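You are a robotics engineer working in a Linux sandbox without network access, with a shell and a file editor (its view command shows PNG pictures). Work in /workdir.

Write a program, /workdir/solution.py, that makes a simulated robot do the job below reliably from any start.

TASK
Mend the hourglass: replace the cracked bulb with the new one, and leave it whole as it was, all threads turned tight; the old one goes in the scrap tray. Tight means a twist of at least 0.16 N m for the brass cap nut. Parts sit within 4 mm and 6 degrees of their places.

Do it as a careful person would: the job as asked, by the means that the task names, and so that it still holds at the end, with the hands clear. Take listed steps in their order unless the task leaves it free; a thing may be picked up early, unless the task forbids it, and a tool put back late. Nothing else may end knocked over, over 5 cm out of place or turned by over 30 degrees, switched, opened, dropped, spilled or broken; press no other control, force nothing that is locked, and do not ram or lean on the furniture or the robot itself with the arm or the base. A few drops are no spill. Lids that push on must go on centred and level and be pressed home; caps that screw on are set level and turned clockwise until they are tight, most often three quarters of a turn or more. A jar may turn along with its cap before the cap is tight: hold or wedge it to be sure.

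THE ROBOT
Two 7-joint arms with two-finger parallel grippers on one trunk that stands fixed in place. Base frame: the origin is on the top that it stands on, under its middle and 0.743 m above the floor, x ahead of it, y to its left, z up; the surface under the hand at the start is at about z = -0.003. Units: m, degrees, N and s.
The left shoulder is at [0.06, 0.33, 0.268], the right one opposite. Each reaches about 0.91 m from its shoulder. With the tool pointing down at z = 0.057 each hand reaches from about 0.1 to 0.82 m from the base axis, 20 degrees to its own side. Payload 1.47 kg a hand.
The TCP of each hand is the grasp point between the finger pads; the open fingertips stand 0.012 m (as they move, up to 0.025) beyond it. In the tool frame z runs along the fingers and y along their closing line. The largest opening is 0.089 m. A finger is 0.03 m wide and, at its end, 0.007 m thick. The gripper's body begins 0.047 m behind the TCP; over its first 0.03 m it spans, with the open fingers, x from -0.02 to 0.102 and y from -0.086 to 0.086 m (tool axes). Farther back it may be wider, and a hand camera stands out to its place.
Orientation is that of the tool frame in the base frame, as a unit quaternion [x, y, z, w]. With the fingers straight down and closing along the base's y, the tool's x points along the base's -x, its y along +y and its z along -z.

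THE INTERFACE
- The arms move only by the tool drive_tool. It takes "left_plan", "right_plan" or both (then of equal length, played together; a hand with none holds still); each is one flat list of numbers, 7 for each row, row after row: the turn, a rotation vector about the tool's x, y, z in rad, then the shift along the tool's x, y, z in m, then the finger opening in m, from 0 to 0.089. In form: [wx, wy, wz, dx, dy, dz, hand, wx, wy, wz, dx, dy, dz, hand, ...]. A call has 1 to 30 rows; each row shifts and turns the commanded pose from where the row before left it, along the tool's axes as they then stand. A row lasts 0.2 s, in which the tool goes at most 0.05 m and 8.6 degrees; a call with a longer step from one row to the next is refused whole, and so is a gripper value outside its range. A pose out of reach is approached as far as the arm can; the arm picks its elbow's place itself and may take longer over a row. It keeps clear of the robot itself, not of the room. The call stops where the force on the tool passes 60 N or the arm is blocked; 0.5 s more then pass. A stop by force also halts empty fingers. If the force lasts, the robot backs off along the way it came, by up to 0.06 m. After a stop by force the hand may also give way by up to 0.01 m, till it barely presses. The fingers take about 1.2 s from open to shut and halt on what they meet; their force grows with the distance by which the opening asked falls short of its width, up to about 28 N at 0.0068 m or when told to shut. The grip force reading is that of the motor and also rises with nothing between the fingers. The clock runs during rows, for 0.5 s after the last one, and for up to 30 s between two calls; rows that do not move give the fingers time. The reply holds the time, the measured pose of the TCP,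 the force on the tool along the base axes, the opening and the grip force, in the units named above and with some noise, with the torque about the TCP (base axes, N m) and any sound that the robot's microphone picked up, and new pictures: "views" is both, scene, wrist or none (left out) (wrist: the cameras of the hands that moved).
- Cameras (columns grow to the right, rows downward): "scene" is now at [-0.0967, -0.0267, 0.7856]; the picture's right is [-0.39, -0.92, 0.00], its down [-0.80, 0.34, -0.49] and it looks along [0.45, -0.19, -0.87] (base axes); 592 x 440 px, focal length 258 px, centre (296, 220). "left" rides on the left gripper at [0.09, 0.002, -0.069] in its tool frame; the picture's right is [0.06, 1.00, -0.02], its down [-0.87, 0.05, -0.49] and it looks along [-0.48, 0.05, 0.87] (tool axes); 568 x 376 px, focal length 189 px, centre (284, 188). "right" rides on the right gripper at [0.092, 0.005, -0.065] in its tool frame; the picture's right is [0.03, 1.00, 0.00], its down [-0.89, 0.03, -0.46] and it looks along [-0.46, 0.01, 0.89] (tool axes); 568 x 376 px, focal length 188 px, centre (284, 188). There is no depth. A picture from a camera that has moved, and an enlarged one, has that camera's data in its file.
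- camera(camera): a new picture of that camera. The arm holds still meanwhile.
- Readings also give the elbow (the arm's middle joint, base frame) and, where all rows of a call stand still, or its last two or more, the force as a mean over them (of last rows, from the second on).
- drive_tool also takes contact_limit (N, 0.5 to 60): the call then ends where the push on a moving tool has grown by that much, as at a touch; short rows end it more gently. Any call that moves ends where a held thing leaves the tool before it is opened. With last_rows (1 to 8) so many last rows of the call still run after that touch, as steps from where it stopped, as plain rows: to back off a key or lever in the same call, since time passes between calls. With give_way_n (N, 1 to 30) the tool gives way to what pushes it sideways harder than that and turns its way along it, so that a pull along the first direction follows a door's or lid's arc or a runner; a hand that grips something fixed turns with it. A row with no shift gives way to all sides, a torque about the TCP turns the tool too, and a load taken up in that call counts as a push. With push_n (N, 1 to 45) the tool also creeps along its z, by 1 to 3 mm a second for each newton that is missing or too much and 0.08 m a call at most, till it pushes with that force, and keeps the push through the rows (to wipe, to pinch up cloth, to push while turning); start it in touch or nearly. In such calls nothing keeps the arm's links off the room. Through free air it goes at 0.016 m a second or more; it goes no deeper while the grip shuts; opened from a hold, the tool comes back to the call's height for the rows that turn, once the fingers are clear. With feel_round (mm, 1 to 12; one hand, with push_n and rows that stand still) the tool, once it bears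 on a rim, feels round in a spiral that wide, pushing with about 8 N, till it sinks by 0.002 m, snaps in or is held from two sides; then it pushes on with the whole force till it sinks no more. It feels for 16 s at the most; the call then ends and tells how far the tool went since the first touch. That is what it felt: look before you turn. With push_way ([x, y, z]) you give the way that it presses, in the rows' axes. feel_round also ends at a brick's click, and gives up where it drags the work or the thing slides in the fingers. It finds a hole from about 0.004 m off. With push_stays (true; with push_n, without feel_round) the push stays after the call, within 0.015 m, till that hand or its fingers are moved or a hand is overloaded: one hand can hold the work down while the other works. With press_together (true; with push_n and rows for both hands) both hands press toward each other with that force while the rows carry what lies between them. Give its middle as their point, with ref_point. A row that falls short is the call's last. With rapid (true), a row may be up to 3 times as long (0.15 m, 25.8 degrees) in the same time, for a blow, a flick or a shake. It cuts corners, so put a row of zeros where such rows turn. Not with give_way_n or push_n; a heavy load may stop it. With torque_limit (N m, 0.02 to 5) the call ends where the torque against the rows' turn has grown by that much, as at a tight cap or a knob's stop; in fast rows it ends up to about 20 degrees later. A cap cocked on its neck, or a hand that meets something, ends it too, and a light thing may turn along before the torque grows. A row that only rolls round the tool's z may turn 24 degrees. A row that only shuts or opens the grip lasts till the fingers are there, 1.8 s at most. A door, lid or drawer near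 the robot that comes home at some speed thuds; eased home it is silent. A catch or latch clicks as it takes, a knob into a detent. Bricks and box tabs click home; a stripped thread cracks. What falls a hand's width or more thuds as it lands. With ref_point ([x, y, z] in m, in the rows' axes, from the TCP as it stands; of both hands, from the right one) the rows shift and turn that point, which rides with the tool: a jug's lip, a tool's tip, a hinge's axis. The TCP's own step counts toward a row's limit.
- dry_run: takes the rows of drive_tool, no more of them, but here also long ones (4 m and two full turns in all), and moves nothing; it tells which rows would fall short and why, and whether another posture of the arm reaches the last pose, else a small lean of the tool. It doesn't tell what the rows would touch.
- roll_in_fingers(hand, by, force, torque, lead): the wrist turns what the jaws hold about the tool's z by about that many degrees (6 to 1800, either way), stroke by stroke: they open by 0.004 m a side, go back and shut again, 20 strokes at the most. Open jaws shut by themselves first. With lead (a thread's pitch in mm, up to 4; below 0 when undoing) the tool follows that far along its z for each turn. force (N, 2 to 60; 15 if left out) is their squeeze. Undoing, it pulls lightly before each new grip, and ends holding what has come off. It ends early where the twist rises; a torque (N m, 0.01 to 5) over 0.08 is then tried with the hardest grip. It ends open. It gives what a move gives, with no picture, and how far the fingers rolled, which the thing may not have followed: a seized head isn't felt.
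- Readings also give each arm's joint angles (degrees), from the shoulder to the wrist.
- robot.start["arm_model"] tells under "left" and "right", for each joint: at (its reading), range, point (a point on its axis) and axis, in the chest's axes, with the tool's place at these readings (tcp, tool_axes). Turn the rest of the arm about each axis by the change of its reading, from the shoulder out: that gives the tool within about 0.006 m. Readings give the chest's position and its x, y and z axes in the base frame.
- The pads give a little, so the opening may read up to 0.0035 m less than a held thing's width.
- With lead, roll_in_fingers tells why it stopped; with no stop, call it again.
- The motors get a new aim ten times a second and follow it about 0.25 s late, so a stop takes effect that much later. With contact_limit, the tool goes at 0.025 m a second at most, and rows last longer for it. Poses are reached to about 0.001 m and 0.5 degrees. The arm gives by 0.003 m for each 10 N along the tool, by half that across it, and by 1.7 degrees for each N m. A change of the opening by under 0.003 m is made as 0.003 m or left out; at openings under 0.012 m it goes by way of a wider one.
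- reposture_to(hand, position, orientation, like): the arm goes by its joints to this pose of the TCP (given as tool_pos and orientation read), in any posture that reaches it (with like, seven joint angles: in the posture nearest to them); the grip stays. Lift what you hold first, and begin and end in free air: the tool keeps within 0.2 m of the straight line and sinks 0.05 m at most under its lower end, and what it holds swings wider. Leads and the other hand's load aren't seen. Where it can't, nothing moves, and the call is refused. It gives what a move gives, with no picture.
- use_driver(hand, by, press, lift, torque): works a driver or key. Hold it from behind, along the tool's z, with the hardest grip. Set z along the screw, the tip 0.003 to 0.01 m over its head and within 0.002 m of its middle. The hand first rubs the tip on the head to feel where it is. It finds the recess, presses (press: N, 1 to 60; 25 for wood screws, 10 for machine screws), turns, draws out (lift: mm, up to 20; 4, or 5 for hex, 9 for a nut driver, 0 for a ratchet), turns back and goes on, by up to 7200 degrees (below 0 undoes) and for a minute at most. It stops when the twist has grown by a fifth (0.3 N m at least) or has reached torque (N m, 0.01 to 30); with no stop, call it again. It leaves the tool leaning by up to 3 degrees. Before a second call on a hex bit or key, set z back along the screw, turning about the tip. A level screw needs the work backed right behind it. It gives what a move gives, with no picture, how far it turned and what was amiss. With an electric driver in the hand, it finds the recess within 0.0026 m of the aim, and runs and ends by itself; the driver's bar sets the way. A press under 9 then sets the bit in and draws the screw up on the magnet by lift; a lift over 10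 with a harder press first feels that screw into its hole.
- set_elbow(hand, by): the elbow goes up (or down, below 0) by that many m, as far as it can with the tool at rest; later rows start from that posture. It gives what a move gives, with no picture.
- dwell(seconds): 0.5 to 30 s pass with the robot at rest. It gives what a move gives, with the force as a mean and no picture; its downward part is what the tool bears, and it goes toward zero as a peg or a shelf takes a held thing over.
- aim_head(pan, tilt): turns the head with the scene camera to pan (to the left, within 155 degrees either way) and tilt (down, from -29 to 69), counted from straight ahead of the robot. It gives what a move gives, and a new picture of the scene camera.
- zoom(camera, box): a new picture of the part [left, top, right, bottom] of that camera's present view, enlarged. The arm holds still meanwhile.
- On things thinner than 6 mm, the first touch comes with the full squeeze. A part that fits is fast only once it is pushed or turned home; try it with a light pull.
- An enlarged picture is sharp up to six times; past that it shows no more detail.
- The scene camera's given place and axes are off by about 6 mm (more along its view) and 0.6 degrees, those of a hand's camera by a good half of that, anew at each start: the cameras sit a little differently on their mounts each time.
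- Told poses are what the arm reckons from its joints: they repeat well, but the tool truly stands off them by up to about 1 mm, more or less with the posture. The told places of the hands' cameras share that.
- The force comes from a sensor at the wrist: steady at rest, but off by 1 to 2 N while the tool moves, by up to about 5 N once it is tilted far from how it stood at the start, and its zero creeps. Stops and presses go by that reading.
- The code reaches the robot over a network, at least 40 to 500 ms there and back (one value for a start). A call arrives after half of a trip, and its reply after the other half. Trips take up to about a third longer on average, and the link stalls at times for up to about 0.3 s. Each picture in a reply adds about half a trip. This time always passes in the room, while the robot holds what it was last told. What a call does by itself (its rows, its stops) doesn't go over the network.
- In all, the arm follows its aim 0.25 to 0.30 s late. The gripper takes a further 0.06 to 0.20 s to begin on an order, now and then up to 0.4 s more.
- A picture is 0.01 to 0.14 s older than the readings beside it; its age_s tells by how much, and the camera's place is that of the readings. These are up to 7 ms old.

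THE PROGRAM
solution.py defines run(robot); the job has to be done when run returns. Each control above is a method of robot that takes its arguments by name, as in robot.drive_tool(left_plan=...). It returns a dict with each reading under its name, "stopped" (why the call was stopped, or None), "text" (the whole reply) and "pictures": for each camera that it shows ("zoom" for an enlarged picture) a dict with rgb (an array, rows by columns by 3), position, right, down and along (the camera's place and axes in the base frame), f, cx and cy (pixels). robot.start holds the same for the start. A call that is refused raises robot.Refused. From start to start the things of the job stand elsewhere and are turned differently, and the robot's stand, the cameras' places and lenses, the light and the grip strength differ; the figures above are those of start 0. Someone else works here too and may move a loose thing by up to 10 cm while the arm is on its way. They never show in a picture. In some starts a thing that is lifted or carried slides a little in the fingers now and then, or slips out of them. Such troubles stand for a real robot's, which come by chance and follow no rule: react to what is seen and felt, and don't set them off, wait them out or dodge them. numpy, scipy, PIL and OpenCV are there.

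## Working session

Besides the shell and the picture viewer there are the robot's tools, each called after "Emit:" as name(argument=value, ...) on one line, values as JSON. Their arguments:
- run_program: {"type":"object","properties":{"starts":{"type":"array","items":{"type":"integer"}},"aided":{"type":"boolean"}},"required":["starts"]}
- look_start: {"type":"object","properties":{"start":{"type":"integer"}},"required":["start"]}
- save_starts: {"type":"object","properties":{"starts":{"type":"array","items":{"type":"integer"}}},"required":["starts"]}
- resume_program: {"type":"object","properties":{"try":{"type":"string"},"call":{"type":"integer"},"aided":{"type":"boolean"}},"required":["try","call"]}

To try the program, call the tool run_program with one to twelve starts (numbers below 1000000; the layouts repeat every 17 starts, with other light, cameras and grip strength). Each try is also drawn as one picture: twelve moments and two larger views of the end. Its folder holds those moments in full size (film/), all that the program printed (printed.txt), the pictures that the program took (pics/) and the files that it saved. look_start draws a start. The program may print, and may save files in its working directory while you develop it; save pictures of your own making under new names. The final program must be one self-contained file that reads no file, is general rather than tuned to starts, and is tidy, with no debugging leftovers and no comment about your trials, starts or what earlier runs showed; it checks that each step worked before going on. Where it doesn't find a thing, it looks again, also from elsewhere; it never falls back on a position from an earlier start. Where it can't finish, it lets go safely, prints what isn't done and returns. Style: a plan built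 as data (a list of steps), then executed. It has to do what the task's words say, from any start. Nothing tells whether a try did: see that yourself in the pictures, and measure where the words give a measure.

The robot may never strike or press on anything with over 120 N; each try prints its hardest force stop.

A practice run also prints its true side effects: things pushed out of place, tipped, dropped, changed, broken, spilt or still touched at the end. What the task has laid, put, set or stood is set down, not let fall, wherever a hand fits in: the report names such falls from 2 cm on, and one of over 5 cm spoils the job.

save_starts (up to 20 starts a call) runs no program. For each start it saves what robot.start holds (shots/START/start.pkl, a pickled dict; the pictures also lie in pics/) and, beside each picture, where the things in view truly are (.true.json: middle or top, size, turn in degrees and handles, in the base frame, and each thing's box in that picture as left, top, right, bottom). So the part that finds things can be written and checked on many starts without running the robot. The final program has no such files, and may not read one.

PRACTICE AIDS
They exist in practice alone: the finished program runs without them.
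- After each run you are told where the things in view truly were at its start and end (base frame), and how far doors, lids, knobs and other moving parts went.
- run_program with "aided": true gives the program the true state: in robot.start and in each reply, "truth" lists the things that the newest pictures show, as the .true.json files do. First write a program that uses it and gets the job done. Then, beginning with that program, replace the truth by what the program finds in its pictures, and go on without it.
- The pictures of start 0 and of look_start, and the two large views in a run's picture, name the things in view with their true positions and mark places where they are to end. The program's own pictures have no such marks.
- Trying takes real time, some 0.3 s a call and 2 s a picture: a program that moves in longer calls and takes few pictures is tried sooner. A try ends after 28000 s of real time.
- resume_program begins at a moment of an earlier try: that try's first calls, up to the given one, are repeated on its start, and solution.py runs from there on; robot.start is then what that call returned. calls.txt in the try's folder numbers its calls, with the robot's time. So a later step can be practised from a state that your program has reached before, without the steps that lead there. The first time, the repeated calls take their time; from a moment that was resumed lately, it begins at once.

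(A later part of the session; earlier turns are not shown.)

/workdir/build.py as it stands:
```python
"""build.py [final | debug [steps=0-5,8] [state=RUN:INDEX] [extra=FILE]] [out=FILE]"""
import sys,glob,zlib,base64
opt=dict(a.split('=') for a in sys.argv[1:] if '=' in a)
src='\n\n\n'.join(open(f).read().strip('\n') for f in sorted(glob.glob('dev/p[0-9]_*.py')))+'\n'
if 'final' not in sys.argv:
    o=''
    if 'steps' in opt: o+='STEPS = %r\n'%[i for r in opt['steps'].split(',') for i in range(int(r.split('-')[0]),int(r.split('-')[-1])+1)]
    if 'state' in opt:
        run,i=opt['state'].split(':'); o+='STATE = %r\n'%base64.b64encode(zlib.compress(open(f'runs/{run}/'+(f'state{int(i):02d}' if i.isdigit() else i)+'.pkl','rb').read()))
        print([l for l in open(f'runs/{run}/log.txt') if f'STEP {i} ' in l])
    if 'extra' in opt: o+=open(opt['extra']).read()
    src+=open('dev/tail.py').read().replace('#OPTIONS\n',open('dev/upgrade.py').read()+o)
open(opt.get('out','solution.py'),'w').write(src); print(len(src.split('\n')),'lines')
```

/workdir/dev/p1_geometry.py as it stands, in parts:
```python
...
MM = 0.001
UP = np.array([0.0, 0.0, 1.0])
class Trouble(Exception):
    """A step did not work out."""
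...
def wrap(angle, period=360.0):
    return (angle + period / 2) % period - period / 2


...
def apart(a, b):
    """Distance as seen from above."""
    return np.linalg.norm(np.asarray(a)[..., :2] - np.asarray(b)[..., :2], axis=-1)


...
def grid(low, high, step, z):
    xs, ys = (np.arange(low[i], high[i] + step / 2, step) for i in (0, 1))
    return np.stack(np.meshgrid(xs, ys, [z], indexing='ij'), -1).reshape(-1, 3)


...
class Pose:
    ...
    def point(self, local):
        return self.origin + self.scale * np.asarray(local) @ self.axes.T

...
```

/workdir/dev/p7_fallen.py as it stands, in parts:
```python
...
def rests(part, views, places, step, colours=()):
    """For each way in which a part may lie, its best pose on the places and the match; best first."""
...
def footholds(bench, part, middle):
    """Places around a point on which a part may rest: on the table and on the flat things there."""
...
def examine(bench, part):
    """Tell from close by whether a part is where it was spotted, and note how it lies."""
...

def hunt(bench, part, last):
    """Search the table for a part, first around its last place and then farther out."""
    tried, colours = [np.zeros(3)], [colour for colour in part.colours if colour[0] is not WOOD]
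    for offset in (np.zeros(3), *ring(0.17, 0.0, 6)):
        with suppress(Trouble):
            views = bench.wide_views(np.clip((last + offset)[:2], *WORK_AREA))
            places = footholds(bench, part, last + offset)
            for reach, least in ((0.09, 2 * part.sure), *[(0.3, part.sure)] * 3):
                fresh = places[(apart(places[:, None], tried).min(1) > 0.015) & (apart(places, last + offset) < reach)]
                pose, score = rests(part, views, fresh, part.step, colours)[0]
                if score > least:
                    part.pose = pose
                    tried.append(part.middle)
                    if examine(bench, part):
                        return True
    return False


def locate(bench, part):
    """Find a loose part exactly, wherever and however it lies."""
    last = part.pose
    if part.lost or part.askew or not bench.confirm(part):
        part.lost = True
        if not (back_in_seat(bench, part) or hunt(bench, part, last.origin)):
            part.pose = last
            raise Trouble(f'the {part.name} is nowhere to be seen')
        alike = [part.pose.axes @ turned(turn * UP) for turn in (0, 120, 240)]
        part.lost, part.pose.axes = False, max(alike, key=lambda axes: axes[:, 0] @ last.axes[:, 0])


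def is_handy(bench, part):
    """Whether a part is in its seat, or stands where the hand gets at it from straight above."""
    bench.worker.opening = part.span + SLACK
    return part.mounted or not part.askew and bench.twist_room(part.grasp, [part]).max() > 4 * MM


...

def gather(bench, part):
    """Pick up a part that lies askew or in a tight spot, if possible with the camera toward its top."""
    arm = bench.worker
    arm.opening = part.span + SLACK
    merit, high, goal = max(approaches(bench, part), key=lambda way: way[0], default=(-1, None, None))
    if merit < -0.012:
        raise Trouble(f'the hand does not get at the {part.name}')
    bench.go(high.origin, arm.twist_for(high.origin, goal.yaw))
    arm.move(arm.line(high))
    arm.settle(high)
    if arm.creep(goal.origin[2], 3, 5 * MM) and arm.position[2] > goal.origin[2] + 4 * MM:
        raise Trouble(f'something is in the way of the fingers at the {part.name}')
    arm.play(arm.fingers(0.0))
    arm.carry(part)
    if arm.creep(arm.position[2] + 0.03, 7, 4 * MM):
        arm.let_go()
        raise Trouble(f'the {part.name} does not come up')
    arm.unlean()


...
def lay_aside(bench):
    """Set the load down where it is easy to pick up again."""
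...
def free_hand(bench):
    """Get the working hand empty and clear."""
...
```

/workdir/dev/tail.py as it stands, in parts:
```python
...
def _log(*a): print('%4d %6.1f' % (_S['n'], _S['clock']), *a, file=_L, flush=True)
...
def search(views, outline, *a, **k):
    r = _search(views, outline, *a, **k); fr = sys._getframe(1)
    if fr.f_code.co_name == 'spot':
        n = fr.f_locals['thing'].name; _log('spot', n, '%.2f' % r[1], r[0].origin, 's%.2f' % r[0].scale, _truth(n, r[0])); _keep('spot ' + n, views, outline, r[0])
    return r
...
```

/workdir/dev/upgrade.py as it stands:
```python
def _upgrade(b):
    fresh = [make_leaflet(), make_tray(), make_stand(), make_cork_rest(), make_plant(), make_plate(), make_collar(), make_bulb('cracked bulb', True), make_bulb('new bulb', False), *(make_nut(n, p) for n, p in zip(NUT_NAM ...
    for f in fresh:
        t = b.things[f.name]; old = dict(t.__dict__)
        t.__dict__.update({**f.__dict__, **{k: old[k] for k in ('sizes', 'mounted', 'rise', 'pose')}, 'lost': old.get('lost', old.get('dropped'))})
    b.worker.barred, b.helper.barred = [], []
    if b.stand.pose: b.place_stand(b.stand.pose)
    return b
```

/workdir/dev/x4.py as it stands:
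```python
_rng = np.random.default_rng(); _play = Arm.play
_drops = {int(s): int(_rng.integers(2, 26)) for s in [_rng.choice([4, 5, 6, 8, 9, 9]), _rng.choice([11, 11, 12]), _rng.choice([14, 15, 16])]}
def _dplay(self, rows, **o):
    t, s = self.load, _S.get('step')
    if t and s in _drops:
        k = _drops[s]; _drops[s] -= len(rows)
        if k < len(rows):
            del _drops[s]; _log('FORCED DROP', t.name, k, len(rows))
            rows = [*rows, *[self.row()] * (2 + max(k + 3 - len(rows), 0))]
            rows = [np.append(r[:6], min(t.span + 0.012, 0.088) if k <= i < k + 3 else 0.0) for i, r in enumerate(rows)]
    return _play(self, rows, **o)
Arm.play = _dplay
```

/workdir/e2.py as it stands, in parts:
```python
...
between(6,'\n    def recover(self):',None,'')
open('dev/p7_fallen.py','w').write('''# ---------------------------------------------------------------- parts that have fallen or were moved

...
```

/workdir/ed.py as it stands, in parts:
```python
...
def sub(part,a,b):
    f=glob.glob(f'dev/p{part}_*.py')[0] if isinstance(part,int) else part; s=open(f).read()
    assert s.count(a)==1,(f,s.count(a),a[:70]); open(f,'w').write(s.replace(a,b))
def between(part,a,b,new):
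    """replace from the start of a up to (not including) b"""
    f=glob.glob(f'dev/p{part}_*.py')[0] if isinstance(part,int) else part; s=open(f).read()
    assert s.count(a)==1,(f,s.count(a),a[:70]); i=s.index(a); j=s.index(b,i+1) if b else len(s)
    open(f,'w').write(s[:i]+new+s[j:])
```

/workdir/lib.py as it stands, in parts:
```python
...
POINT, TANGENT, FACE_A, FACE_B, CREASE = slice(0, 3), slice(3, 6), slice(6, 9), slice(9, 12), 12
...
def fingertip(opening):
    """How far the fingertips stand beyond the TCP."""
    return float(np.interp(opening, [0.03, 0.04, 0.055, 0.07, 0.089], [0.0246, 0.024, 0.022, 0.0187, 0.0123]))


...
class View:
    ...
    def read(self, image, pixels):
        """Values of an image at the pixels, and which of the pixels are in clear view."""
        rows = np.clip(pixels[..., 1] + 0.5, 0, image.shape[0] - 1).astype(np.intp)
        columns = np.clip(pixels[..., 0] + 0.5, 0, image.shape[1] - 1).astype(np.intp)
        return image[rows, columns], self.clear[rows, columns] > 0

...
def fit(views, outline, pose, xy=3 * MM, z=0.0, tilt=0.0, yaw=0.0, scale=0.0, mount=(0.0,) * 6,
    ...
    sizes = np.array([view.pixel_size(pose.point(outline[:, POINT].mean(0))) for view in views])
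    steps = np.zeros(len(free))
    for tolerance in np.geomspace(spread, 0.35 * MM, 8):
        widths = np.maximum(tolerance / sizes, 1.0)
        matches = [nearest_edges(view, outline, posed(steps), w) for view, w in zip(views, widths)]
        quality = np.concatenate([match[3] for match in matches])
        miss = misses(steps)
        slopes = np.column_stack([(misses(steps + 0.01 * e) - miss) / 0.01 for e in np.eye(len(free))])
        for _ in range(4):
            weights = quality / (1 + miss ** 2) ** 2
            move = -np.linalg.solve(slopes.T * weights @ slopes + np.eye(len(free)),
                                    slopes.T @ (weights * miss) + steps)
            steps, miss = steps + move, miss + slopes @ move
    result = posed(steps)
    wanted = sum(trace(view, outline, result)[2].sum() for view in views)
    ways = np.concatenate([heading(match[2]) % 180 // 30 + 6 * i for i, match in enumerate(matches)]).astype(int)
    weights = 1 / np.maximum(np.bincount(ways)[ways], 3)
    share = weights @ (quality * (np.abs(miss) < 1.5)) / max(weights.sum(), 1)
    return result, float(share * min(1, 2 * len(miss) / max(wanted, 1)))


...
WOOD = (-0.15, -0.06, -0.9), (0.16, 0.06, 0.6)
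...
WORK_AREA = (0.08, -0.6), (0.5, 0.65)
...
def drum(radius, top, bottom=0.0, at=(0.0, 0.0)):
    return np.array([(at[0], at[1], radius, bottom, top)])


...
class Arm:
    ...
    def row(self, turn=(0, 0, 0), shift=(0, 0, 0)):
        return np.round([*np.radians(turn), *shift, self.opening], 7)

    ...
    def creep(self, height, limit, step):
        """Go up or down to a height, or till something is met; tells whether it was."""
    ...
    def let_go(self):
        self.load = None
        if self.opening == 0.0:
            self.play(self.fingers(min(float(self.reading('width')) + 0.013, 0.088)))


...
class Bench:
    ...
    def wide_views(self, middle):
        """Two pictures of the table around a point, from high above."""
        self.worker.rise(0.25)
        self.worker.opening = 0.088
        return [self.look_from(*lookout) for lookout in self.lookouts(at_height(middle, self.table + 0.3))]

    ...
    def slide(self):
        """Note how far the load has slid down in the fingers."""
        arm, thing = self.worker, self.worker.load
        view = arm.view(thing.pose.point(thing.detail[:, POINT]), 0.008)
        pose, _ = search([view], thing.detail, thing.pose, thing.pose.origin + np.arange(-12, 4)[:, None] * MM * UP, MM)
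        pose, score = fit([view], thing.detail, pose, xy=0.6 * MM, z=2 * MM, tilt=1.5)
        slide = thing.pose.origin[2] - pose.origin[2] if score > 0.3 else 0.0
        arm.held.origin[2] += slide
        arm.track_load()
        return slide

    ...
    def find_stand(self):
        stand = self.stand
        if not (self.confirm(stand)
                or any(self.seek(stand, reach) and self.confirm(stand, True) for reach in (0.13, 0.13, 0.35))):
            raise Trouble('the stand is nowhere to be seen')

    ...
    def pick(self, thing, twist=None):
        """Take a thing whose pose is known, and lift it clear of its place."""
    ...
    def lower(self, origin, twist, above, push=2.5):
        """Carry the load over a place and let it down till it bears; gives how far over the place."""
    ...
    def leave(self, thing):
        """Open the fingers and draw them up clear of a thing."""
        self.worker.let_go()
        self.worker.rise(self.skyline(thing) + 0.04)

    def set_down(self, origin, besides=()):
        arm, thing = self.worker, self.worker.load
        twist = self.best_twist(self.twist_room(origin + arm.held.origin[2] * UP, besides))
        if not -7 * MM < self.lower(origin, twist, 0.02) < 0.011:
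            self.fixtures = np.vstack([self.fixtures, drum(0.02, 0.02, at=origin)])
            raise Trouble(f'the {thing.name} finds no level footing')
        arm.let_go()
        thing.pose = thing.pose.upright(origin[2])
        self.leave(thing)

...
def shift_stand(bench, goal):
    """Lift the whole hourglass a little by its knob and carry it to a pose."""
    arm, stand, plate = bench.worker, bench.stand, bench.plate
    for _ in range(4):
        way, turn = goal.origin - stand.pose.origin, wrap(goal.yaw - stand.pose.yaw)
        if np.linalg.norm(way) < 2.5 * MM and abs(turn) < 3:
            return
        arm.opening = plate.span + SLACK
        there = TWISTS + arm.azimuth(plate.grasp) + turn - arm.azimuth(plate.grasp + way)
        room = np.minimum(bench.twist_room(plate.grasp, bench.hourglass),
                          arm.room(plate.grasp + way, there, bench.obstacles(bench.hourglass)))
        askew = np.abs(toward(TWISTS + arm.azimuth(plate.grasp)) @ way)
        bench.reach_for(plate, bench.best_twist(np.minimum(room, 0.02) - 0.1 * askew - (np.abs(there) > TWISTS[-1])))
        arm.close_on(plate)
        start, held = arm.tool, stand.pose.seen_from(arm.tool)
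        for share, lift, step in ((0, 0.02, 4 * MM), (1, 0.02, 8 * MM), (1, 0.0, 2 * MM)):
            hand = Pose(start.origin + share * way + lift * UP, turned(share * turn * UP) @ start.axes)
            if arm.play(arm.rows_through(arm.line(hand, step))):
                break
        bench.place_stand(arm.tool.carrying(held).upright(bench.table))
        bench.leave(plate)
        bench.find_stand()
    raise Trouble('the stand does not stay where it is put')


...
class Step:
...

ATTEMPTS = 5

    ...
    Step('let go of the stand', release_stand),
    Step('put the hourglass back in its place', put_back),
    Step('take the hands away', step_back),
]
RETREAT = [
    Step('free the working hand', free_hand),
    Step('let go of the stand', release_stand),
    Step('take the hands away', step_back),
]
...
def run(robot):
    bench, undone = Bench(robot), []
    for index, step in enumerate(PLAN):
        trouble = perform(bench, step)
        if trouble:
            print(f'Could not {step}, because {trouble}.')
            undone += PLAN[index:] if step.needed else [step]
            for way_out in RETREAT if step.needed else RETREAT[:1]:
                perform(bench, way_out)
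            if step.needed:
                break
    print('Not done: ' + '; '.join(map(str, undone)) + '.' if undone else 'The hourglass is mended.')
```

View /workdir/v/m.png

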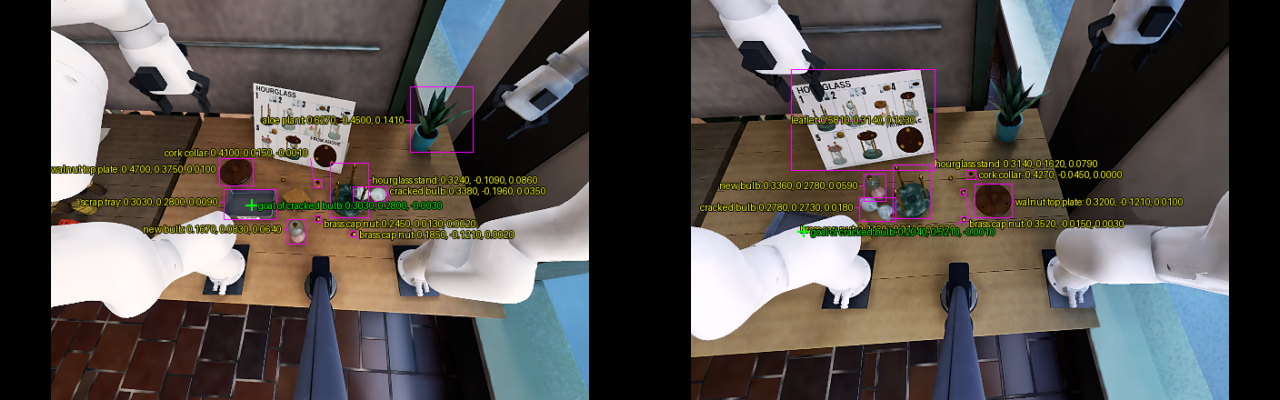

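```bash
cd /workdir && rm -rf dev/old7 && mkdir dev/old7 && cp dev/p*.py dev/old7/
grep -n "def grid" -A8 dev/p1_geometry.py; python - <<'E'
from ed import *
sub(8, '''    for _ in range(4):
        way, turn = goal.origin - stand.pose.origin, wrap(goal.yaw - stand.pose.yaw)
        if np.linalg.norm(way) < 2.5 * MM and abs(turn) < 3:
            return
''', '''    drift = np.zeros(3)                # how far from its aim it comes down, as the hand sags under it
    for leeway in np.array([2.5, 3, 3.5, 5, 10]) * MM:
        way, turn = goal.origin - drift - stand.pose.origin, wrap(goal.yaw - stand.pose.yaw)
        if apart(goal.origin, stand.pose.origin) < leeway and abs(turn) < 3:
            return
''')
sub(8, '''        bench.leave(plate)
        bench.find_stand()
    raise Trouble('the stand does not stay where it is put')''', '''        aimed = stand.pose.origin
        bench.leave(plate)
        bench.find_stand()
        drift += 0.7 * np.clip(stand.pose.origin - aimed - drift, -0.01, 0.01)
    raise Trouble('the stand does not stay where it is put')''')
sub(8, "put_back),\n    Step('take the hands", "put_back, needed=False),\n    Step('take the hands")
sub(8, "ATTEMPTS = 5", "ATTEMPTS = 6")
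sub(8, """    Step('free the working hand', free_hand),
""", """    Step('free the working hand', free_hand),
    Step('let down what it still holds', let_down),
""")
sub(8, "RETREAT[:1]", "RETREAT[:2]")
sub(6, '''        view = arm.view(thing.pose.point(thing.detail[:, POINT]), 0.008)
        pose, _ = search([view], thing.detail, thing.pose, thing.pose.origin + np.arange(-12, 4)[:, None] * MM * UP, MM)
''', '''        shifts = np.arange(max(thing.grip - thing.height, -0.024), 4 * MM, MM)[:, None] * UP
        view = arm.view(np.vstack(thing.pose.point(thing.detail[:, POINT]) + shifts[[0, -1], None]), 5 * MM)
        pose, _ = search([view], thing.detail, thing.pose, thing.pose.origin + shifts, MM)
''')
sub(6, '''        if not -7 * MM < self.lower(origin, twist, 0.02) < 0.011:
            self.fixtures = np.vstack([self.fixtures, drum(0.02, 0.02, at=origin)])
''', '''        if not -7 * MM < self.lower(origin, twist, 0.02) < (0.025 if thing.lost else 0.011):
            self.fixtures, thing.lost = np.vstack([self.fixtures, drum(0.02, 0.02, at=origin)]), True
''')
between(7, "def hunt(", "def locate(", '''def hunt(bench, part, last):
    """Search the table for a part, first around its last place and then farther and farther out."""
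    tried, colours = [np.zeros(3)], [colour for colour in part.colours if colour[0] is not WOOD]
    middles = grid((0.18, -0.55), (0.45, 0.6), 0.22, bench.table)
    middles = middles[apart(middles, bench.worker.shoulder) < 0.75]
    for middle in (last, *middles[np.argsort(apart(middles, last))]):
        with suppress(Trouble):
            views = bench.wide_views(np.clip(middle[:2], *WORK_AREA))
            places = footholds(bench, part, middle)
            for reach, least in ((0.09, 2 * part.sure), *[(0.3, part.sure)] * 3):
                fresh = places[(apart(places[:, None], tried).min(1) > 0.015) & (apart(places, middle) < reach)]
                pose, score = rests(part, views, fresh, part.step, colours)[0]
                if score > least:
                    part.pose = pose
                    tried.append(part.middle)
                    if examine(bench, part):
                        return True
    return False


''')
sub(7, '''    if merit < -0.012:
        raise''', '''    if merit < -0.012:
        clear_around(bench, part)
        raise''')
sub(7, '''def gather(bench, part):''', '''def clear_around(bench, part):
    """Move the loose parts away that stand next to a part."""
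    for other in bench.parts:
        if not (other in (part, bench.old_bulb) or other.mounted) and apart(other.pose.origin, part.grasp) < 0.13:
            locate(bench, other)
            if is_handy(bench, other):
                bench.pick(other)
                lay_aside(bench)


def gather(bench, part):''')
s = open('dev/p7_fallen.py').read().rstrip('\n') + '''


def let_down(bench):
    """As a last resort, lower the load right where it is till it bears, and let go of it."""
    arm = bench.worker
    if arm.load:
        arm.creep(bench.table + fingertip(0.0), 2.5, 4 * MM)
        arm.let_go()
        free_hand(bench)
'''
open('dev/p7_fallen.py','w').write(s)
E
cat ed.py; sed -n '/^def hunt/,/^def is_handy/p' dev/p7_fallen.py
```

```text
67:def grid(low, high, step, z):
68-    xs, ys = (np.arange(low[i], high[i] + step / 2, step) for i in (0, 1))
69-    return np.stack(np.meshgrid(xs, ys, [z], indexing='ij'), -1).reshape(-1, 3)
70-
71-
72-@dataclass
73-class Pose:
74-    """Where a thing is: the middle of its foot, its axes and its size against the nominal one."""
75-    origin: np.ndarray
import glob
def sub(part,a,b):
    f=glob.glob(f'dev/p{part}_*.py')[0] if isinstance(part,int) else part; s=open(f).read()
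    assert s.count(a)==1,(f,s.count(a),a[:70]); open(f,'w').write(s.replace(a,b))
def between(part,a,b,new):
    """replace from the start of a up to (not including) b"""
    f=glob.glob(f'dev/p{part}_*.py')[0] if isinstance(part,int) else part; s=open(f).read()
    assert s.count(a)==1,(f,s.count(a),a[:70]); i=s.index(a); j=s.index(b,i+1) if b else len(s)
    open(f,'w').write(s[:i]+new+s[j:])
def hunt(bench, part, last):
    """Search the table for a part, first around its last place and then farther and farther out."""
    tried, colours = [np.zeros(3)], [colour for colour in part.colours if colour[0] is not WOOD]
    middles = grid((0.18, -0.55), (0.45, 0.6), 0.22, bench.table)
    middles = middles[apart(middles, bench.worker.shoulder) < 0.75]
    for middle in (last, *middles[np.argsort(apart(middles, last))]):
        with suppress(Trouble):
            views = bench.wide_views(np.clip(middle[:2], *WORK_AREA))
            places = footholds(bench, part, middle)
            for reach, least in ((0.09, 2 * part.sure), *[(0.3, part.sure)] * 3):
                fresh = places[(apart(places[:, None], tried).min(1) > 0.015) & (apart(places, middle) < reach)]
                pose, score = rests(part, views, fresh, part.step, colours)[0]
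                if score > least:
                    part.pose = pose
                    tried.append(part.middle)
                    if examine(bench, part):
                        return True
    return False


def locate(bench, part):
    """Find a loose part exactly, wherever and however it lies."""
    last = part.pose
    if part.lost or part.askew or not bench.confirm(part):
        part.lost = True
        if not (back_in_seat(bench, part) or hunt(bench, part, last.origin)):
            part.pose = last
            raise Trouble(f'the {part.name} is nowhere to be seen')
        alike = [part.pose.axes @ turned(turn * UP) for turn in (0, 120, 240)]
        part.lost, part.pose.axes = False, max(alike, key=lambda axes: axes[:, 0] @ last.axes[:, 0])


def is_handy(bench, part):
```

```bash
cd /workdir && python - <<'E'
from ed import *
sub(7, '''                    if examine(bench, part):
                        return True
''', '''                    if examine(bench, part) and np.linalg.norm(others - part.middle, axis=1).min() > 0.01:
                        return True
''')
sub(7, '''    middles = grid((0.18''', '''    others = np.array([other.middle for other in bench.parts if not other.lost])
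    middles = grid((0.18''')
open('dev/x4.py','w').write('''_rng = np.random.default_rng(); _play = Arm.play
_drops = {int(s): int(_rng.integers(0, 18)) for s in [_rng.choice([4, 5, 6, 8, 9, 9, 9]), _rng.choice([11, 11, 12]), _rng.choice([14, 15, 16])]}
def _dplay(self, rows, **o):
    t, s = self.load, _S.get('step')
    if t and s in _drops and not o:
        k = _drops[s]; _drops[s] -= len(rows)
        if k < len(rows):
            del _drops[s]; _log('FORCED DROP', t.name, k, len(rows))
            if k > 20: _play(self, rows[:k - 20]); rows = rows[k - 20:]; k = 20
            first, rows = [*rows[:k + 3], *[self.row()] * (2 + max(k + 3 - len(rows), 0))], rows[k + 3:]
            _play(self, [np.append(r[:6], min(t.span + 0.012, 0.088) if k <= i < k + 3 else 0.0) for i, r in enumerate(first)])
    return _play(self, rows, **o)
Arm.play = _dplay
''')
E
python build.py final out=lib.py && awk 'length>120' lib.py; python -m pyflakes lib.py 2>/dev/null; (timeout 550 python mock.py 17 18 19 20 2>&1 | tail -12 | cut -c1-200)
```

```text
1984 lines
0 views 3 walls [-0.8   0.96] err [3, 2, 7, 3] 5s right [  0. -50.] shift [0. 0.] [304, 304, 304] [ 0.45 -0.51] [ 0.47 -0.43] [ 0.41 -0.57] [ 0.44 -0.3 ] [ 0.34 -0.6 ] hold 0 [ 54.  72.  -0.  47.  57.
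1 views 3 walls [-0.8  1. ] err [2, 1, 4, 2] 5s left [ 60. -85.] shift [0.03 0.01] [304, 304, 304] [0.2  0.03] [ 0.2  -0.08] [0.39 0.09] [0.48 0.27] [0.42 0.16] hold 0 [-14.   6.   2. 157.  42.  62. -
   no IK [ 0.431 -0.282  0.43 ]
2 views 3 walls [-0.8  1. ] err [5, 3, 8, 1] 5s left [ 60. -85.] shift [0. 0.] [304, 304, 304] [0.23 0.  ] [ 0.18 -0.12] [0.42 0.16] [0.47 0.37] [0.44 0.24] hold 0 [ -1.  10.   2. 151.  64.  56. -67.]
3 views 3 walls [-0.56  1.  ] err [12, 10, 16, 7] 5s left [ 60. -60.] shift [0. 0.] [304, 304, 304] [0.36 0.07] [0.35 0.15] [ 0.19 -0.12] [0.39 0.29] [ 0.47 -0.09] hold 0 [ -1.  15.   2. 142.  60.  58
```

```bash
cd /workdir && python build.py debug && grep -n "truth" solution.py | cut -c1-170
```

```text
2120 lines
1988:_L = open('log.txt', 'w'); _S = dict(n=0, clock=0.0, truth={}, bench=None, pic=0, t0=time.time())
2002:                _S['truth'] = r.get('truth') or []
2008:                extra = {k: v for k, v in r.items() if not k.startswith(('left', 'right', 'chest', 'head', 'truth', 'clock', 'text', 'pict', 'stopped', 'arm_m'))}
2015:def _truth(name, pose):
2017:    ts = [t for t in _S['truth'] if t['name'] == name and 'centre' in t]
2023:    with open('fits.pkl', 'ab') as f: pickle.dump(dict(tag=tag, n=_S['n'], views=d, outline=outline.astype(np.float32), pose=(pose.origin, pose.axes, pose.scale), tr
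2034:        n = fr.f_locals['thing'].name; _log('spot', n, '%.2f' % r[1], r[0].origin, 's%.2f' % r[0].scale, _truth(n, r[0])); _keep('spot ' + n, views, outline, r[0])
2039:    nut = fr.f_locals['nut']; return ['| rise %.1f' % (nut.rise * 1e3), _truth(nut.name, nut.pose)]
2046:    _log('fit', fr.f_code.co_name, n, '%.2f' % r[1], r[0].origin, 'y%.1f t%.1f s%.3f' % (r[0].yaw, r[0].tilt, r[0].scale), 'moved', moved.round(1), _truth(n, r[0]), 
2055:    _log('examine', part.name, ok, '%.2f' % s, part.bottom, 't%.0f h%.0f' % (p.tilt, heading(p.axes[:, 2])), _truth(part.name, Pose(part.bottom, np.eye(3)))); _keep(
2063:    e = _truth(t.name, Pose(t.bottom, np.eye(3)) if t.askew else t.pose); _log('inhand', tag, t.name, e, 'toolyaw %.0f' % arm.tool.yaw); _keep('inhand ' + tag + ' ' 
2110:    _S['aided'] = 'truth' in robot.start
```

Emit:
run_program(starts=[100,101,102,103,104,105,106,107,108,109,110,111], aided=false)

```text
start 100: the program ran to its end; ended at 1162 s after 624 calls; force stops 0; side effects: none; picture: runs/026_start100/film.png
truly, at the start (base frame, m): hourglass stand middle [0.213, -0.026, 0.09], turned -77.0 degrees; new bulb middle [0.145, 0.095, 0.067], turned -67.0 degrees; walnut top plate middle [0.213, -0.026, 0.182], turned -77.0 degrees; brass cap nut middle [0.267, -0.014, 0.186], turned -77.0 degrees; brass cap nut middle [0.176, 0.015, 0.186], turned -77.0 degrees; brass cap nut middle [0.197, -0.079, 0.186], turned -77.0 degrees; cracked bulb middle [0.213, -0.026, 0.089], turned -77.0 degrees; scrap top [0.249, 0.442, -0.001], turned -88.0 degrees; leaflet middle [0.528, 0.279, 0.129], turned -95.0 degrees; cork rest middle [0.238, 0.256, 0.004], turned -75.0 degrees; aloe plant middle [0.637, -0.253, 0.143],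 turned -89.0 degrees; scrap tray middle [0.249, 0.442, 0.012], turned -88.0 degrees
truly, at the end (base frame, m): hourglass stand middle [0.214, -0.028, 0.09], turned -77.0 degrees; new bulb middle [0.214, -0.028, 0.089], turned 99.0 degrees; cork collar middle [0.214, -0.028, 0.158], turned -160.0 degrees; walnut top plate middle [0.215, -0.028, 0.182], turned -78.0 degrees; brass cap nut middle [0.268, -0.016, 0.186], turned -10.0 degrees; brass cap nut middle [0.177, 0.013, 0.186], turned -9.0 degrees; brass cap nut middle [0.198, -0.081, 0.186], turned -73.0 degrees; cracked bulb middle [0.25, 0.446, 0.072], turned 1.0 degrees; scrap top [0.249, 0.442, -0.001], turned -88.0 degrees; leaflet middle [0.528, 0.279, 0.129], turned -95.0 degrees; cork rest middle [0.238, 0.256, 0.004], turned -75.0 degrees; scrap tray middle [0.249, 0.442, 0.012], turned -88.0 degrees
T294 the cork collar is no longer where it was seen
The hourglass is mended.

start 101: the program ran to its end; ended at 1082 s after 584 calls; force stops 0; side effects: none; picture: runs/026_start101/film.png
truly, at the start (base frame, m): hourglass stand middle [0.235, -0.276, 0.076], turned -119.0 degrees; new bulb middle [0.41, -0.196, 0.056], turned 150.0 degrees; walnut top plate middle [0.235, -0.276, 0.158], turned -119.0 degrees; brass cap nut middle [0.279, -0.3, 0.162], turned -119.0 degrees; brass cap nut middle [0.235, -0.226, 0.162], turned -119.0 degrees; brass cap nut middle [0.193, -0.301, 0.162], turned -119.0 degrees; cracked bulb middle [0.235, -0.276, 0.075], turned -119.0 degrees; scrap top [0.293, 0.162, -0.005], turned -108.0 degrees; aloe plant middle [0.578, -0.556, 0.139], turned -96.0 degrees; cork rest middle [0.264, 0.001, -0.001], turned -107.0 degrees; leaflet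 middle [0.527, 0.125, 0.118], turned -101.0 degrees
truly, at the end (base frame, m): hourglass stand middle [0.295, -0.186, 0.076], turned -135.0 degrees; new bulb middle [0.296, -0.187, 0.075], turned 77.0 degrees; walnut top plate middle [0.295, -0.187, 0.158], turned -136.0 degrees; brass cap nut middle [0.33, -0.222, 0.162], turned -106.0 degrees; brass cap nut middle [0.349, -0.091, -0.001], turned -110.0 degrees; brass cap nut middle [0.336, 0.332, -0.001], turned 150.0 degrees; cracked bulb middle [0.298, 0.171, 0.06], turned 177.0 degrees; scrap top [0.293, 0.162, -0.005], turned -108.0 degrees; leaflet middle [0.527, 0.125, 0.118], turned -101.0 degrees
T376 the top plate is no longer where it was seen
T502 something is in the way of the fingers at the second cap nut
T519 something is in the way of the fingers at the second cap nut
T534 something is in the way of the fingers at the second cap nut
T550 something is in the way of the fingers at the second cap nut
T566 something is in the way of the fingers at the second cap nut
T582 something is in the way of the fingers at the second cap nut
Could not screw on the second cap nut, because something is in the way of the fingers at the second cap nut.
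Not done: screw on the second cap nut; screw on the third cap nut; hold the stand; tighten the first cap nut; tighten the second cap nut; tighten the third cap nut; let go of the stand; put the hourglass back in its place; take the hands away.

start 102: the program ran to its end; ended at 1256 s after 584 calls; force stops 0; side effects: none; picture: runs/026_start102/film.png
truly, at the start (base frame, m): hourglass stand middle [0.311, -0.408, 0.088], turned -111.0 degrees; new bulb middle [0.336, -0.179, 0.066], turned 14.0 degrees; walnut top plate middle [0.311, -0.408, 0.176], turned -111.0 degrees; brass cap nut middle [0.361, -0.427, 0.18], turned -111.0 degrees; brass cap nut middle [0.303, -0.355, 0.18], turned -111.0 degrees; brass cap nut middle [0.27, -0.441, 0.18], turned -111.0 degrees; cracked bulb middle [0.311, -0.408, 0.087], turned -111.0 degrees; scrap top [0.243, 0.127, 0.001], turned -71.0 degrees; cork rest middle [0.252, -0.048, 0.005], turned -81.0 degrees; leaflet middle [0.573, -0.045, 0.124], turned -68.0 degrees
truly, at the end (base frame, m): hourglass stand middle [0.314, -0.407, 0.088], turned -111.0 degrees; new bulb middle [0.314, -0.408, 0.087], turned 23.0 degrees; walnut top plate middle [0.313, -0.407, 0.176], turned -111.0 degrees; brass cap nut middle [0.363, -0.426, 0.18], turned 59.0 degrees; brass cap nut middle [0.306, -0.355, 0.18], turned 8.0 degrees; brass cap nut middle [0.272, -0.441, 0.18], turned 95.0 degrees; cracked bulb middle [0.25, 0.136, 0.07], turned -82.0 degrees; scrap top [0.243, 0.127, 0.001], turned -71.0 degrees; drilled log middle [0.221, 0.803, 0.03], turned -84.0 degrees; cane bundle middle [0.136, 0.793, 0.029], turned -84.0 degrees
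The hourglass is mended.

start 103: the program ran to its end; ended at 1416 s after 663 calls; force stops 0; side effects: none; picture: runs/026_start103/film.png
truly, at the start (base frame, m): hourglass stand middle [0.237, -0.2, 0.078], turned -133.0 degrees; new bulb middle [0.378, -0.035, 0.058], turned -1.0 degrees; walnut top plate middle [0.237, -0.2, 0.158], turned -133.0 degrees; brass cap nut middle [0.272, -0.233, 0.162], turned -133.0 degrees; brass cap nut middle [0.248, -0.153, 0.162], turned -133.0 degrees; brass cap nut middle [0.191, -0.214, 0.162], turned -133.0 degrees; cracked bulb middle [0.237, -0.2, 0.077], turned -133.0 degrees; scrap top [0.288, 0.203, -0.001], turned -109.0 degrees; cork rest middle [0.311, -0.029, 0.003], turned -78.0 degrees; aloe plant middle [0.607, -0.551, 0.143], turned -94.0 degrees; leaflet middle [0.566, -0.065, 0.12], turned -106.0 degrees
truly, at the end (base frame, m): hourglass stand middle [0.235, -0.198, 0.078], turned -134.0 degrees; new bulb middle [0.236, -0.199, 0.077], turned -38.0 degrees; cork collar middle [0.236, -0.198, 0.138], turned -141.0 degrees; walnut top plate middle [0.236, -0.198, 0.158], turned -135.0 degrees; brass cap nut middle [0.271, -0.232, 0.162], turned -97.0 degrees; brass cap nut middle [0.247, -0.151, 0.162], turned -79.0 degrees; brass cap nut middle [0.189, -0.212, 0.162], turned 112.0 degrees; cracked bulb middle [0.286, 0.205, 0.062], turned -59.0 degrees; scrap top [0.288, 0.203, -0.001], turned -109.0 degrees; aloe plant middle [0.607, -0.551, 0.143], turned -94.0 degrees; scrap tray middle [0.288, 0.203, 0.01], turned -109.0 degrees
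The hourglass is mended.

start 104: the program ran to its end; ended at 1411 s after 652 calls; force stops 0; side effects: none; picture: runs/026_start104/film.png
truly, at the start (base frame, m): hourglass stand middle [0.323, -0.112, 0.086], turned -99.0 degrees; new bulb middle [0.167, 0.083, 0.064], turned -36.0 degrees; walnut top plate middle [0.323, -0.112, 0.176], turned -99.0 degrees; brass cap nut middle [0.376, -0.121, 0.18], turned -99.0 degrees; brass cap nut middle [0.303, -0.062, 0.18], turned -99.0 degrees; brass cap nut middle [0.289, -0.155, 0.18], turned -99.0 degrees; cracked bulb middle [0.323, -0.112, 0.085], turned -99.0 degrees; scrap top [0.303, 0.28, -0.003], turned -91.0 degrees; cork rest middle [0.333, 0.101, 0.002], turned -52.0 degrees; leaflet middle [0.605, 0.085, 0.122], turned -106.0 degrees; scrap tray middle [0.303, 0.28, 0.009], turned -91.0 degrees
truly, at the end (base frame, m): hourglass stand middle [0.324, -0.112, 0.086], turned -99.0 degrees; new bulb middle [0.323, -0.112, 0.085], turned -39.0 degrees; cork collar middle [0.324, -0.112, 0.153], turned -86.0 degrees; walnut top plate middle [0.324, -0.112, 0.176], turned -99.0 degrees; brass cap nut middle [0.377, -0.121, 0.18], turned -61.0 degrees; brass cap nut middle [0.304, -0.062, 0.18], turned -94.0 degrees; brass cap nut middle [0.29, -0.154, 0.18], turned -87.0 degrees; cracked bulb middle [0.299, 0.277, 0.068], turned -43.0 degrees; scrap top [0.303, 0.28, -0.003], turned -91.0 degrees; scrap tray middle [0.303, 0.28, 0.009], turned -91.0 degrees
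The hourglass is mended.

start 105: the program ran to its end; ended at 1200 s after 555 calls; force stops 0; side effects: none; picture: runs/026_start105/film.png
truly, at the start (base frame, m): hourglass stand middle [0.332, -0.125, 0.089], turned -64.0 degrees; new bulb middle [0.234, 0.064, 0.066], turned -127.0 degrees; walnut top plate middle [0.332, -0.125, 0.182], turned -64.0 degrees; brass cap nut middle [0.383, -0.1, 0.187], turned -64.0 degrees; brass cap nut middle [0.286, -0.093, 0.187], turned -64.0 degrees; brass cap nut middle [0.328, -0.181, 0.187], turned -64.0 degrees; cracked bulb middle [0.332, -0.125, 0.088], turned -64.0 degrees; scrap top [0.269, 0.446, -0.003], turned -91.0 degrees; leaflet middle [0.578, 0.214, 0.117], turned -94.0 degrees; cork rest middle [0.253, 0.259, 0.002], turned -71.0 degrees; aloe plant middle [0.628, -0.289, 0.141], turned -91.0 degrees
truly, at the end (base frame, m): hourglass stand middle [0.331, -0.126, 0.089], turned -64.0 degrees; new bulb middle [0.332, -0.125, 0.088], turned -130.0 degrees; cork collar middle [0.333, -0.126, 0.159], turned -65.0 degrees; walnut top plate middle [0.332, -0.126, 0.182], turned -65.0 degrees; brass cap nut middle [0.382, -0.101, 0.187], turned -12.0 degrees; brass cap nut middle [0.285, -0.094, 0.187], turned 8.0 degrees; brass cap nut middle [0.327, -0.182, 0.187], turned 14.0 degrees; cracked bulb middle [0.274, 0.445, 0.071], turned -2.0 degrees; scrap top [0.269, 0.446, -0.003], turned -91.0 degrees; leaflet middle [0.578, 0.214, 0.117], turned -94.0 degrees; cork rest middle [0.253, 0.259, 0.002], turned -71.0 degrees; scrap tray middle [0.269, 0.446, 0.01], turned -91.0 degrees
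The hourglass is mended.

start 106: the program ran to its end; ended at 1214 s after 617 calls; force stops 0; side effects: none; picture: runs/026_start106/film.png
truly, at the start (base frame, m): 
truly, at the end (base frame, m): 
The hourglass is mended.

start 107: the program ran to its end; ended at 1270 s after 678 calls; force stops 0; side effects: none; picture: runs/026_start107/film.png
truly, at the start (base frame, m): hourglass stand middle [0.227, -0.201, 0.083], turned -92.0 degrees; new bulb middle [0.264, -0.041, 0.062], turned -114.0 degrees; walnut top plate middle [0.227, -0.201, 0.17], turned -92.0 degrees; brass cap nut middle [0.279, -0.202, 0.174], turned -92.0 degrees; brass cap nut middle [0.202, -0.155, 0.174], turned -92.0 degrees; brass cap nut middle [0.199, -0.245, 0.174], turned -92.0 degrees; cracked bulb middle [0.227, -0.201, 0.082], turned -92.0 degrees; scrap top [0.314, 0.29, -0.003], turned -109.0 degrees; aloe plant middle [0.599, -0.476, 0.141], turned -97.0 degrees; cork rest middle [0.319, 0.092, 0.001], turned -102.0 degrees; leaflet middle [0.6, 0.013, 0.125], turned -93.0 degrees
truly, at the end (base frame, m): hourglass stand middle [0.227, -0.202, 0.083], turned -92.0 degrees; new bulb middle [0.227, -0.203, 0.082], turned 118.0 degrees; walnut top plate middle [0.228, -0.202, 0.17], turned -93.0 degrees; brass cap nut middle [0.28, -0.204, 0.174], turned 80.0 degrees; brass cap nut middle [0.203, -0.156, 0.174], turned -148.0 degrees; brass cap nut middle [0.2, -0.247, 0.174], turned 75.0 degrees; cracked bulb middle [0.31, 0.291, 0.065], turned -39.0 degrees; scrap top [0.314, 0.29, -0.003], turned -109.0 degrees; aloe plant middle [0.599, -0.476, 0.141], turned -97.0 degrees; scrap tray middle [0.314, 0.29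, 0.009], turned -109.0 degrees
The hourglass is mended.

start 108: the program ran to its end; ended at 1437 s after 629 calls; force stops 0; side effects: none; picture: runs/026_start108/film.png
truly, at the start (base frame, m): hourglass stand middle [0.162, 0.108, 0.081], turned -69.0 degrees; new bulb middle [0.328, 0.286, 0.06], turned 122.0 degrees; walnut top plate middle [0.162, 0.108, 0.169], turned -69.0 degrees; brass cap nut middle [0.211, 0.127, 0.173], turned -69.0 degrees; brass cap nut middle [0.12, 0.141, 0.173], turned -69.0 degrees; brass cap nut middle [0.154, 0.056, 0.173], turned -69.0 degrees; cracked bulb middle [0.162, 0.108, 0.08], turned -69.0 degrees; scrap top [0.28, 0.475, -0.005], turned -90.0 degrees; leaflet middle [0.482, 0.275, 0.119], turned -93.0 degrees; scrap tray middle [0.28, 0.475, 0.007], turned -90.0 degrees
truly, at the end (base frame, m): hourglass stand middle [0.163, 0.106, 0.081], turned -69.0 degrees; new bulb middle [0.163, 0.105, 0.08], turned -114.0 degrees; cork collar middle [0.162, 0.106, 0.147], turned -57.0 degrees; walnut top plate middle [0.162, 0.105, 0.169], turned -69.0 degrees; brass cap nut middle [0.212, 0.125, 0.173], turned 20.0 degrees; brass cap nut middle [0.122, 0.139, 0.173], turned -161.0 degrees; brass cap nut middle [0.155, 0.054, 0.173], turned 120.0 degrees; cracked bulb middle [0.287, 0.47, 0.064], turned -3.0 degrees; scrap top [0.28, 0.475, -0.005], turned -90.0 degrees; leaflet middle [0.482, 0.275, 0.119], turned -93.0 degrees; cork rest middle [0.313, 0.204, -0.001], turned -88.0 degrees; aloe plant middle [0.597, -0.257, 0.139], turned -95.0 degrees
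The hourglass is mended.

start 109: the program ran to its end; ended at 1386 s after 734 calls; force stops 0; side effects: none; picture: runs/026_start109/film.png
truly, at the start (base frame, m): hourglass stand middle [0.288, 0.044, 0.083], turned -69.0 degrees; new bulb middle [0.359, 0.287, 0.062], turned 169.0 degrees; walnut top plate middle [0.288, 0.044, 0.172], turned -69.0 degrees; brass cap nut middle [0.338, 0.063, 0.177], turned -69.0 degrees; brass cap nut middle [0.247, 0.078, 0.177], turned -69.0 degrees; brass cap nut middle [0.28, -0.008, 0.177], turned -69.0 degrees; cracked bulb middle [0.288, 0.044, 0.083], turned -69.0 degrees; scrap top [0.238, 0.472, -0.003], turned -85.0 degrees; leaflet middle [0.535, 0.27, 0.121], turned -86.0 degrees; cork rest middle [0.247, 0.248, 0.001], turned 89.0 degrees; scrap tray middle [0.238, 0.472, 0.008], turned -85.0 degrees
truly, at the end (base frame, m): hourglass stand middle [0.289, 0.046, 0.083], turned -68.0 degrees; new bulb middle [0.289, 0.046, 0.083], turned 175.0 degrees; walnut top plate middle [0.289, 0.046, 0.172], turned -68.0 degrees; brass cap nut middle [0.338, 0.066, 0.177], turned 75.0 degrees; brass cap nut middle [0.247, 0.079, 0.177], turned 108.0 degrees; brass cap nut middle [0.281, -0.007, 0.177], turned 105.0 degrees; cracked bulb middle [0.239, 0.47, 0.066], turned 7.0 degrees; scrap top [0.238, 0.472, -0.003], turned -85.0 degrees; leaflet middle [0.535, 0.27, 0.121], turned -86.0 degrees; cork rest middle [0.247, 0.248, 0.001], turned 89.0 degrees; aloe plant middle [0.602, -0.262, 0.14], turned -91.0 degrees
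T189 the top plate slipped out of the fingers
T355 the cork collar does not go into its place
The hourglass is mended.

start 110: the program ran to its end; ended at 1170 s after 608 calls; force stops 0; side effects: none; picture: runs/026_start110/film.png
truly, at the start (base frame, m): hourglass stand middle [0.159, -0.041, 0.077], turned -125.0 degrees; new bulb middle [0.103, 0.127, 0.056], turned -158.0 degrees; walnut top plate middle [0.159, -0.041, 0.161], turned -125.0 degrees; brass cap nut middle [0.201, -0.07, 0.165], turned -125.0 degrees; brass cap nut middle [0.163, 0.009, 0.165], turned -125.0 degrees; brass cap nut middle [0.113, -0.063, 0.165], turned -125.0 degrees; scrap top [0.237, 0.463, -0.005], turned -82.0 degrees; leaflet middle [0.543, 0.359, 0.13], turned -90.0 degrees; cork rest middle [0.235, 0.285, -0.002], turned -62.0 degrees; aloe plant middle [0.569, -0.25, 0.138], turned -93.0 degrees; scrap tray middle [0.237, 0.463, 0.007], turned -82.0 degrees
truly, at the end (base frame, m): hourglass stand middle [0.158, -0.041, 0.077], turned -124.0 degrees; new bulb middle [0.158, -0.042, 0.076], turned -158.0 degrees; cork collar middle [0.158, -0.042, 0.139], turned -144.0 degrees; walnut top plate middle [0.158, -0.041, 0.161], turned -123.0 degrees; brass cap nut middle [0.2, -0.069, 0.165], turned 25.0 degrees; brass cap nut middle [0.161, 0.01, 0.165], turned 24.0 degrees; brass cap nut middle [0.112, -0.063, 0.165], turned 34.0 degrees; cracked bulb middle [0.239, 0.459, 0.06], turned 5.0 degrees; scrap top [0.237, 0.463, -0.005], turned -82.0 degrees; leaflet middle [0.543, 0.359, 0.13], turned -90.0 degrees; aloe plant middle [0.569, -0.25, 0.138], turned -93.0 degrees; cork rest middle [0.235, 0.285, -0.002], turned -62.0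 degrees
The hourglass is mended.

start 111: the program ran to its end; ended at 1905 s after 947 calls; force stops 0; side effects: none; picture: runs/026_start111/film.png
truly, at the start (base frame, m): hourglass stand middle [0.188, -0.239, 0.076], turned -87.0 degrees; new bulb middle [0.323, -0.168, 0.056], turned -95.0 degrees; walnut top plate middle [0.188, -0.239, 0.158], turned -87.0 degrees; brass cap nut middle [0.238, -0.236, 0.162], turned -87.0 degrees; brass cap nut middle [0.161, -0.197, 0.162], turned -87.0 degrees; cracked bulb middle [0.188, -0.239, 0.075], turned -87.0 degrees; scrap top [0.264, 0.217, -0.004], turned -99.0 degrees; cork rest middle [0.319, -0.025, -0.001], turned -134.0 degrees; leaflet middle [0.609, 0.073, 0.12], turned -108.0 degrees; scrap tray middle [0.264, 0.217, 0.008], turned -99.0 degrees
truly, at the end (base frame, m): hourglass stand middle [0.189, -0.241, 0.076], turned -87.0 degrees; new bulb middle [0.19, -0.24, 0.075], turned -108.0 degrees; walnut top plate middle [0.19, -0.242, 0.158], turned -87.0 degrees; brass cap nut middle [0.239, -0.238, 0.162], turned 169.0 degrees; brass cap nut middle [0.162, -0.199, 0.162], turned -21.0 degrees; brass cap nut middle [0.167, -0.285, 0.162], turned -62.0 degrees; cracked bulb middle [0.261, 0.218, 0.06], turned -59.0 degrees; scrap top [0.264, 0.217, -0.004], turned -99.0 degrees; aloe plant middle [0.649, -0.503, 0.139], turned -89.0 degrees; scrap tray middle [0.264, 0.217, 0.008], turned -99.0 degrees
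T349 the new bulb slipped out of the fingers
T541 the top plate does not go into its place
The hourglass is mended.
```

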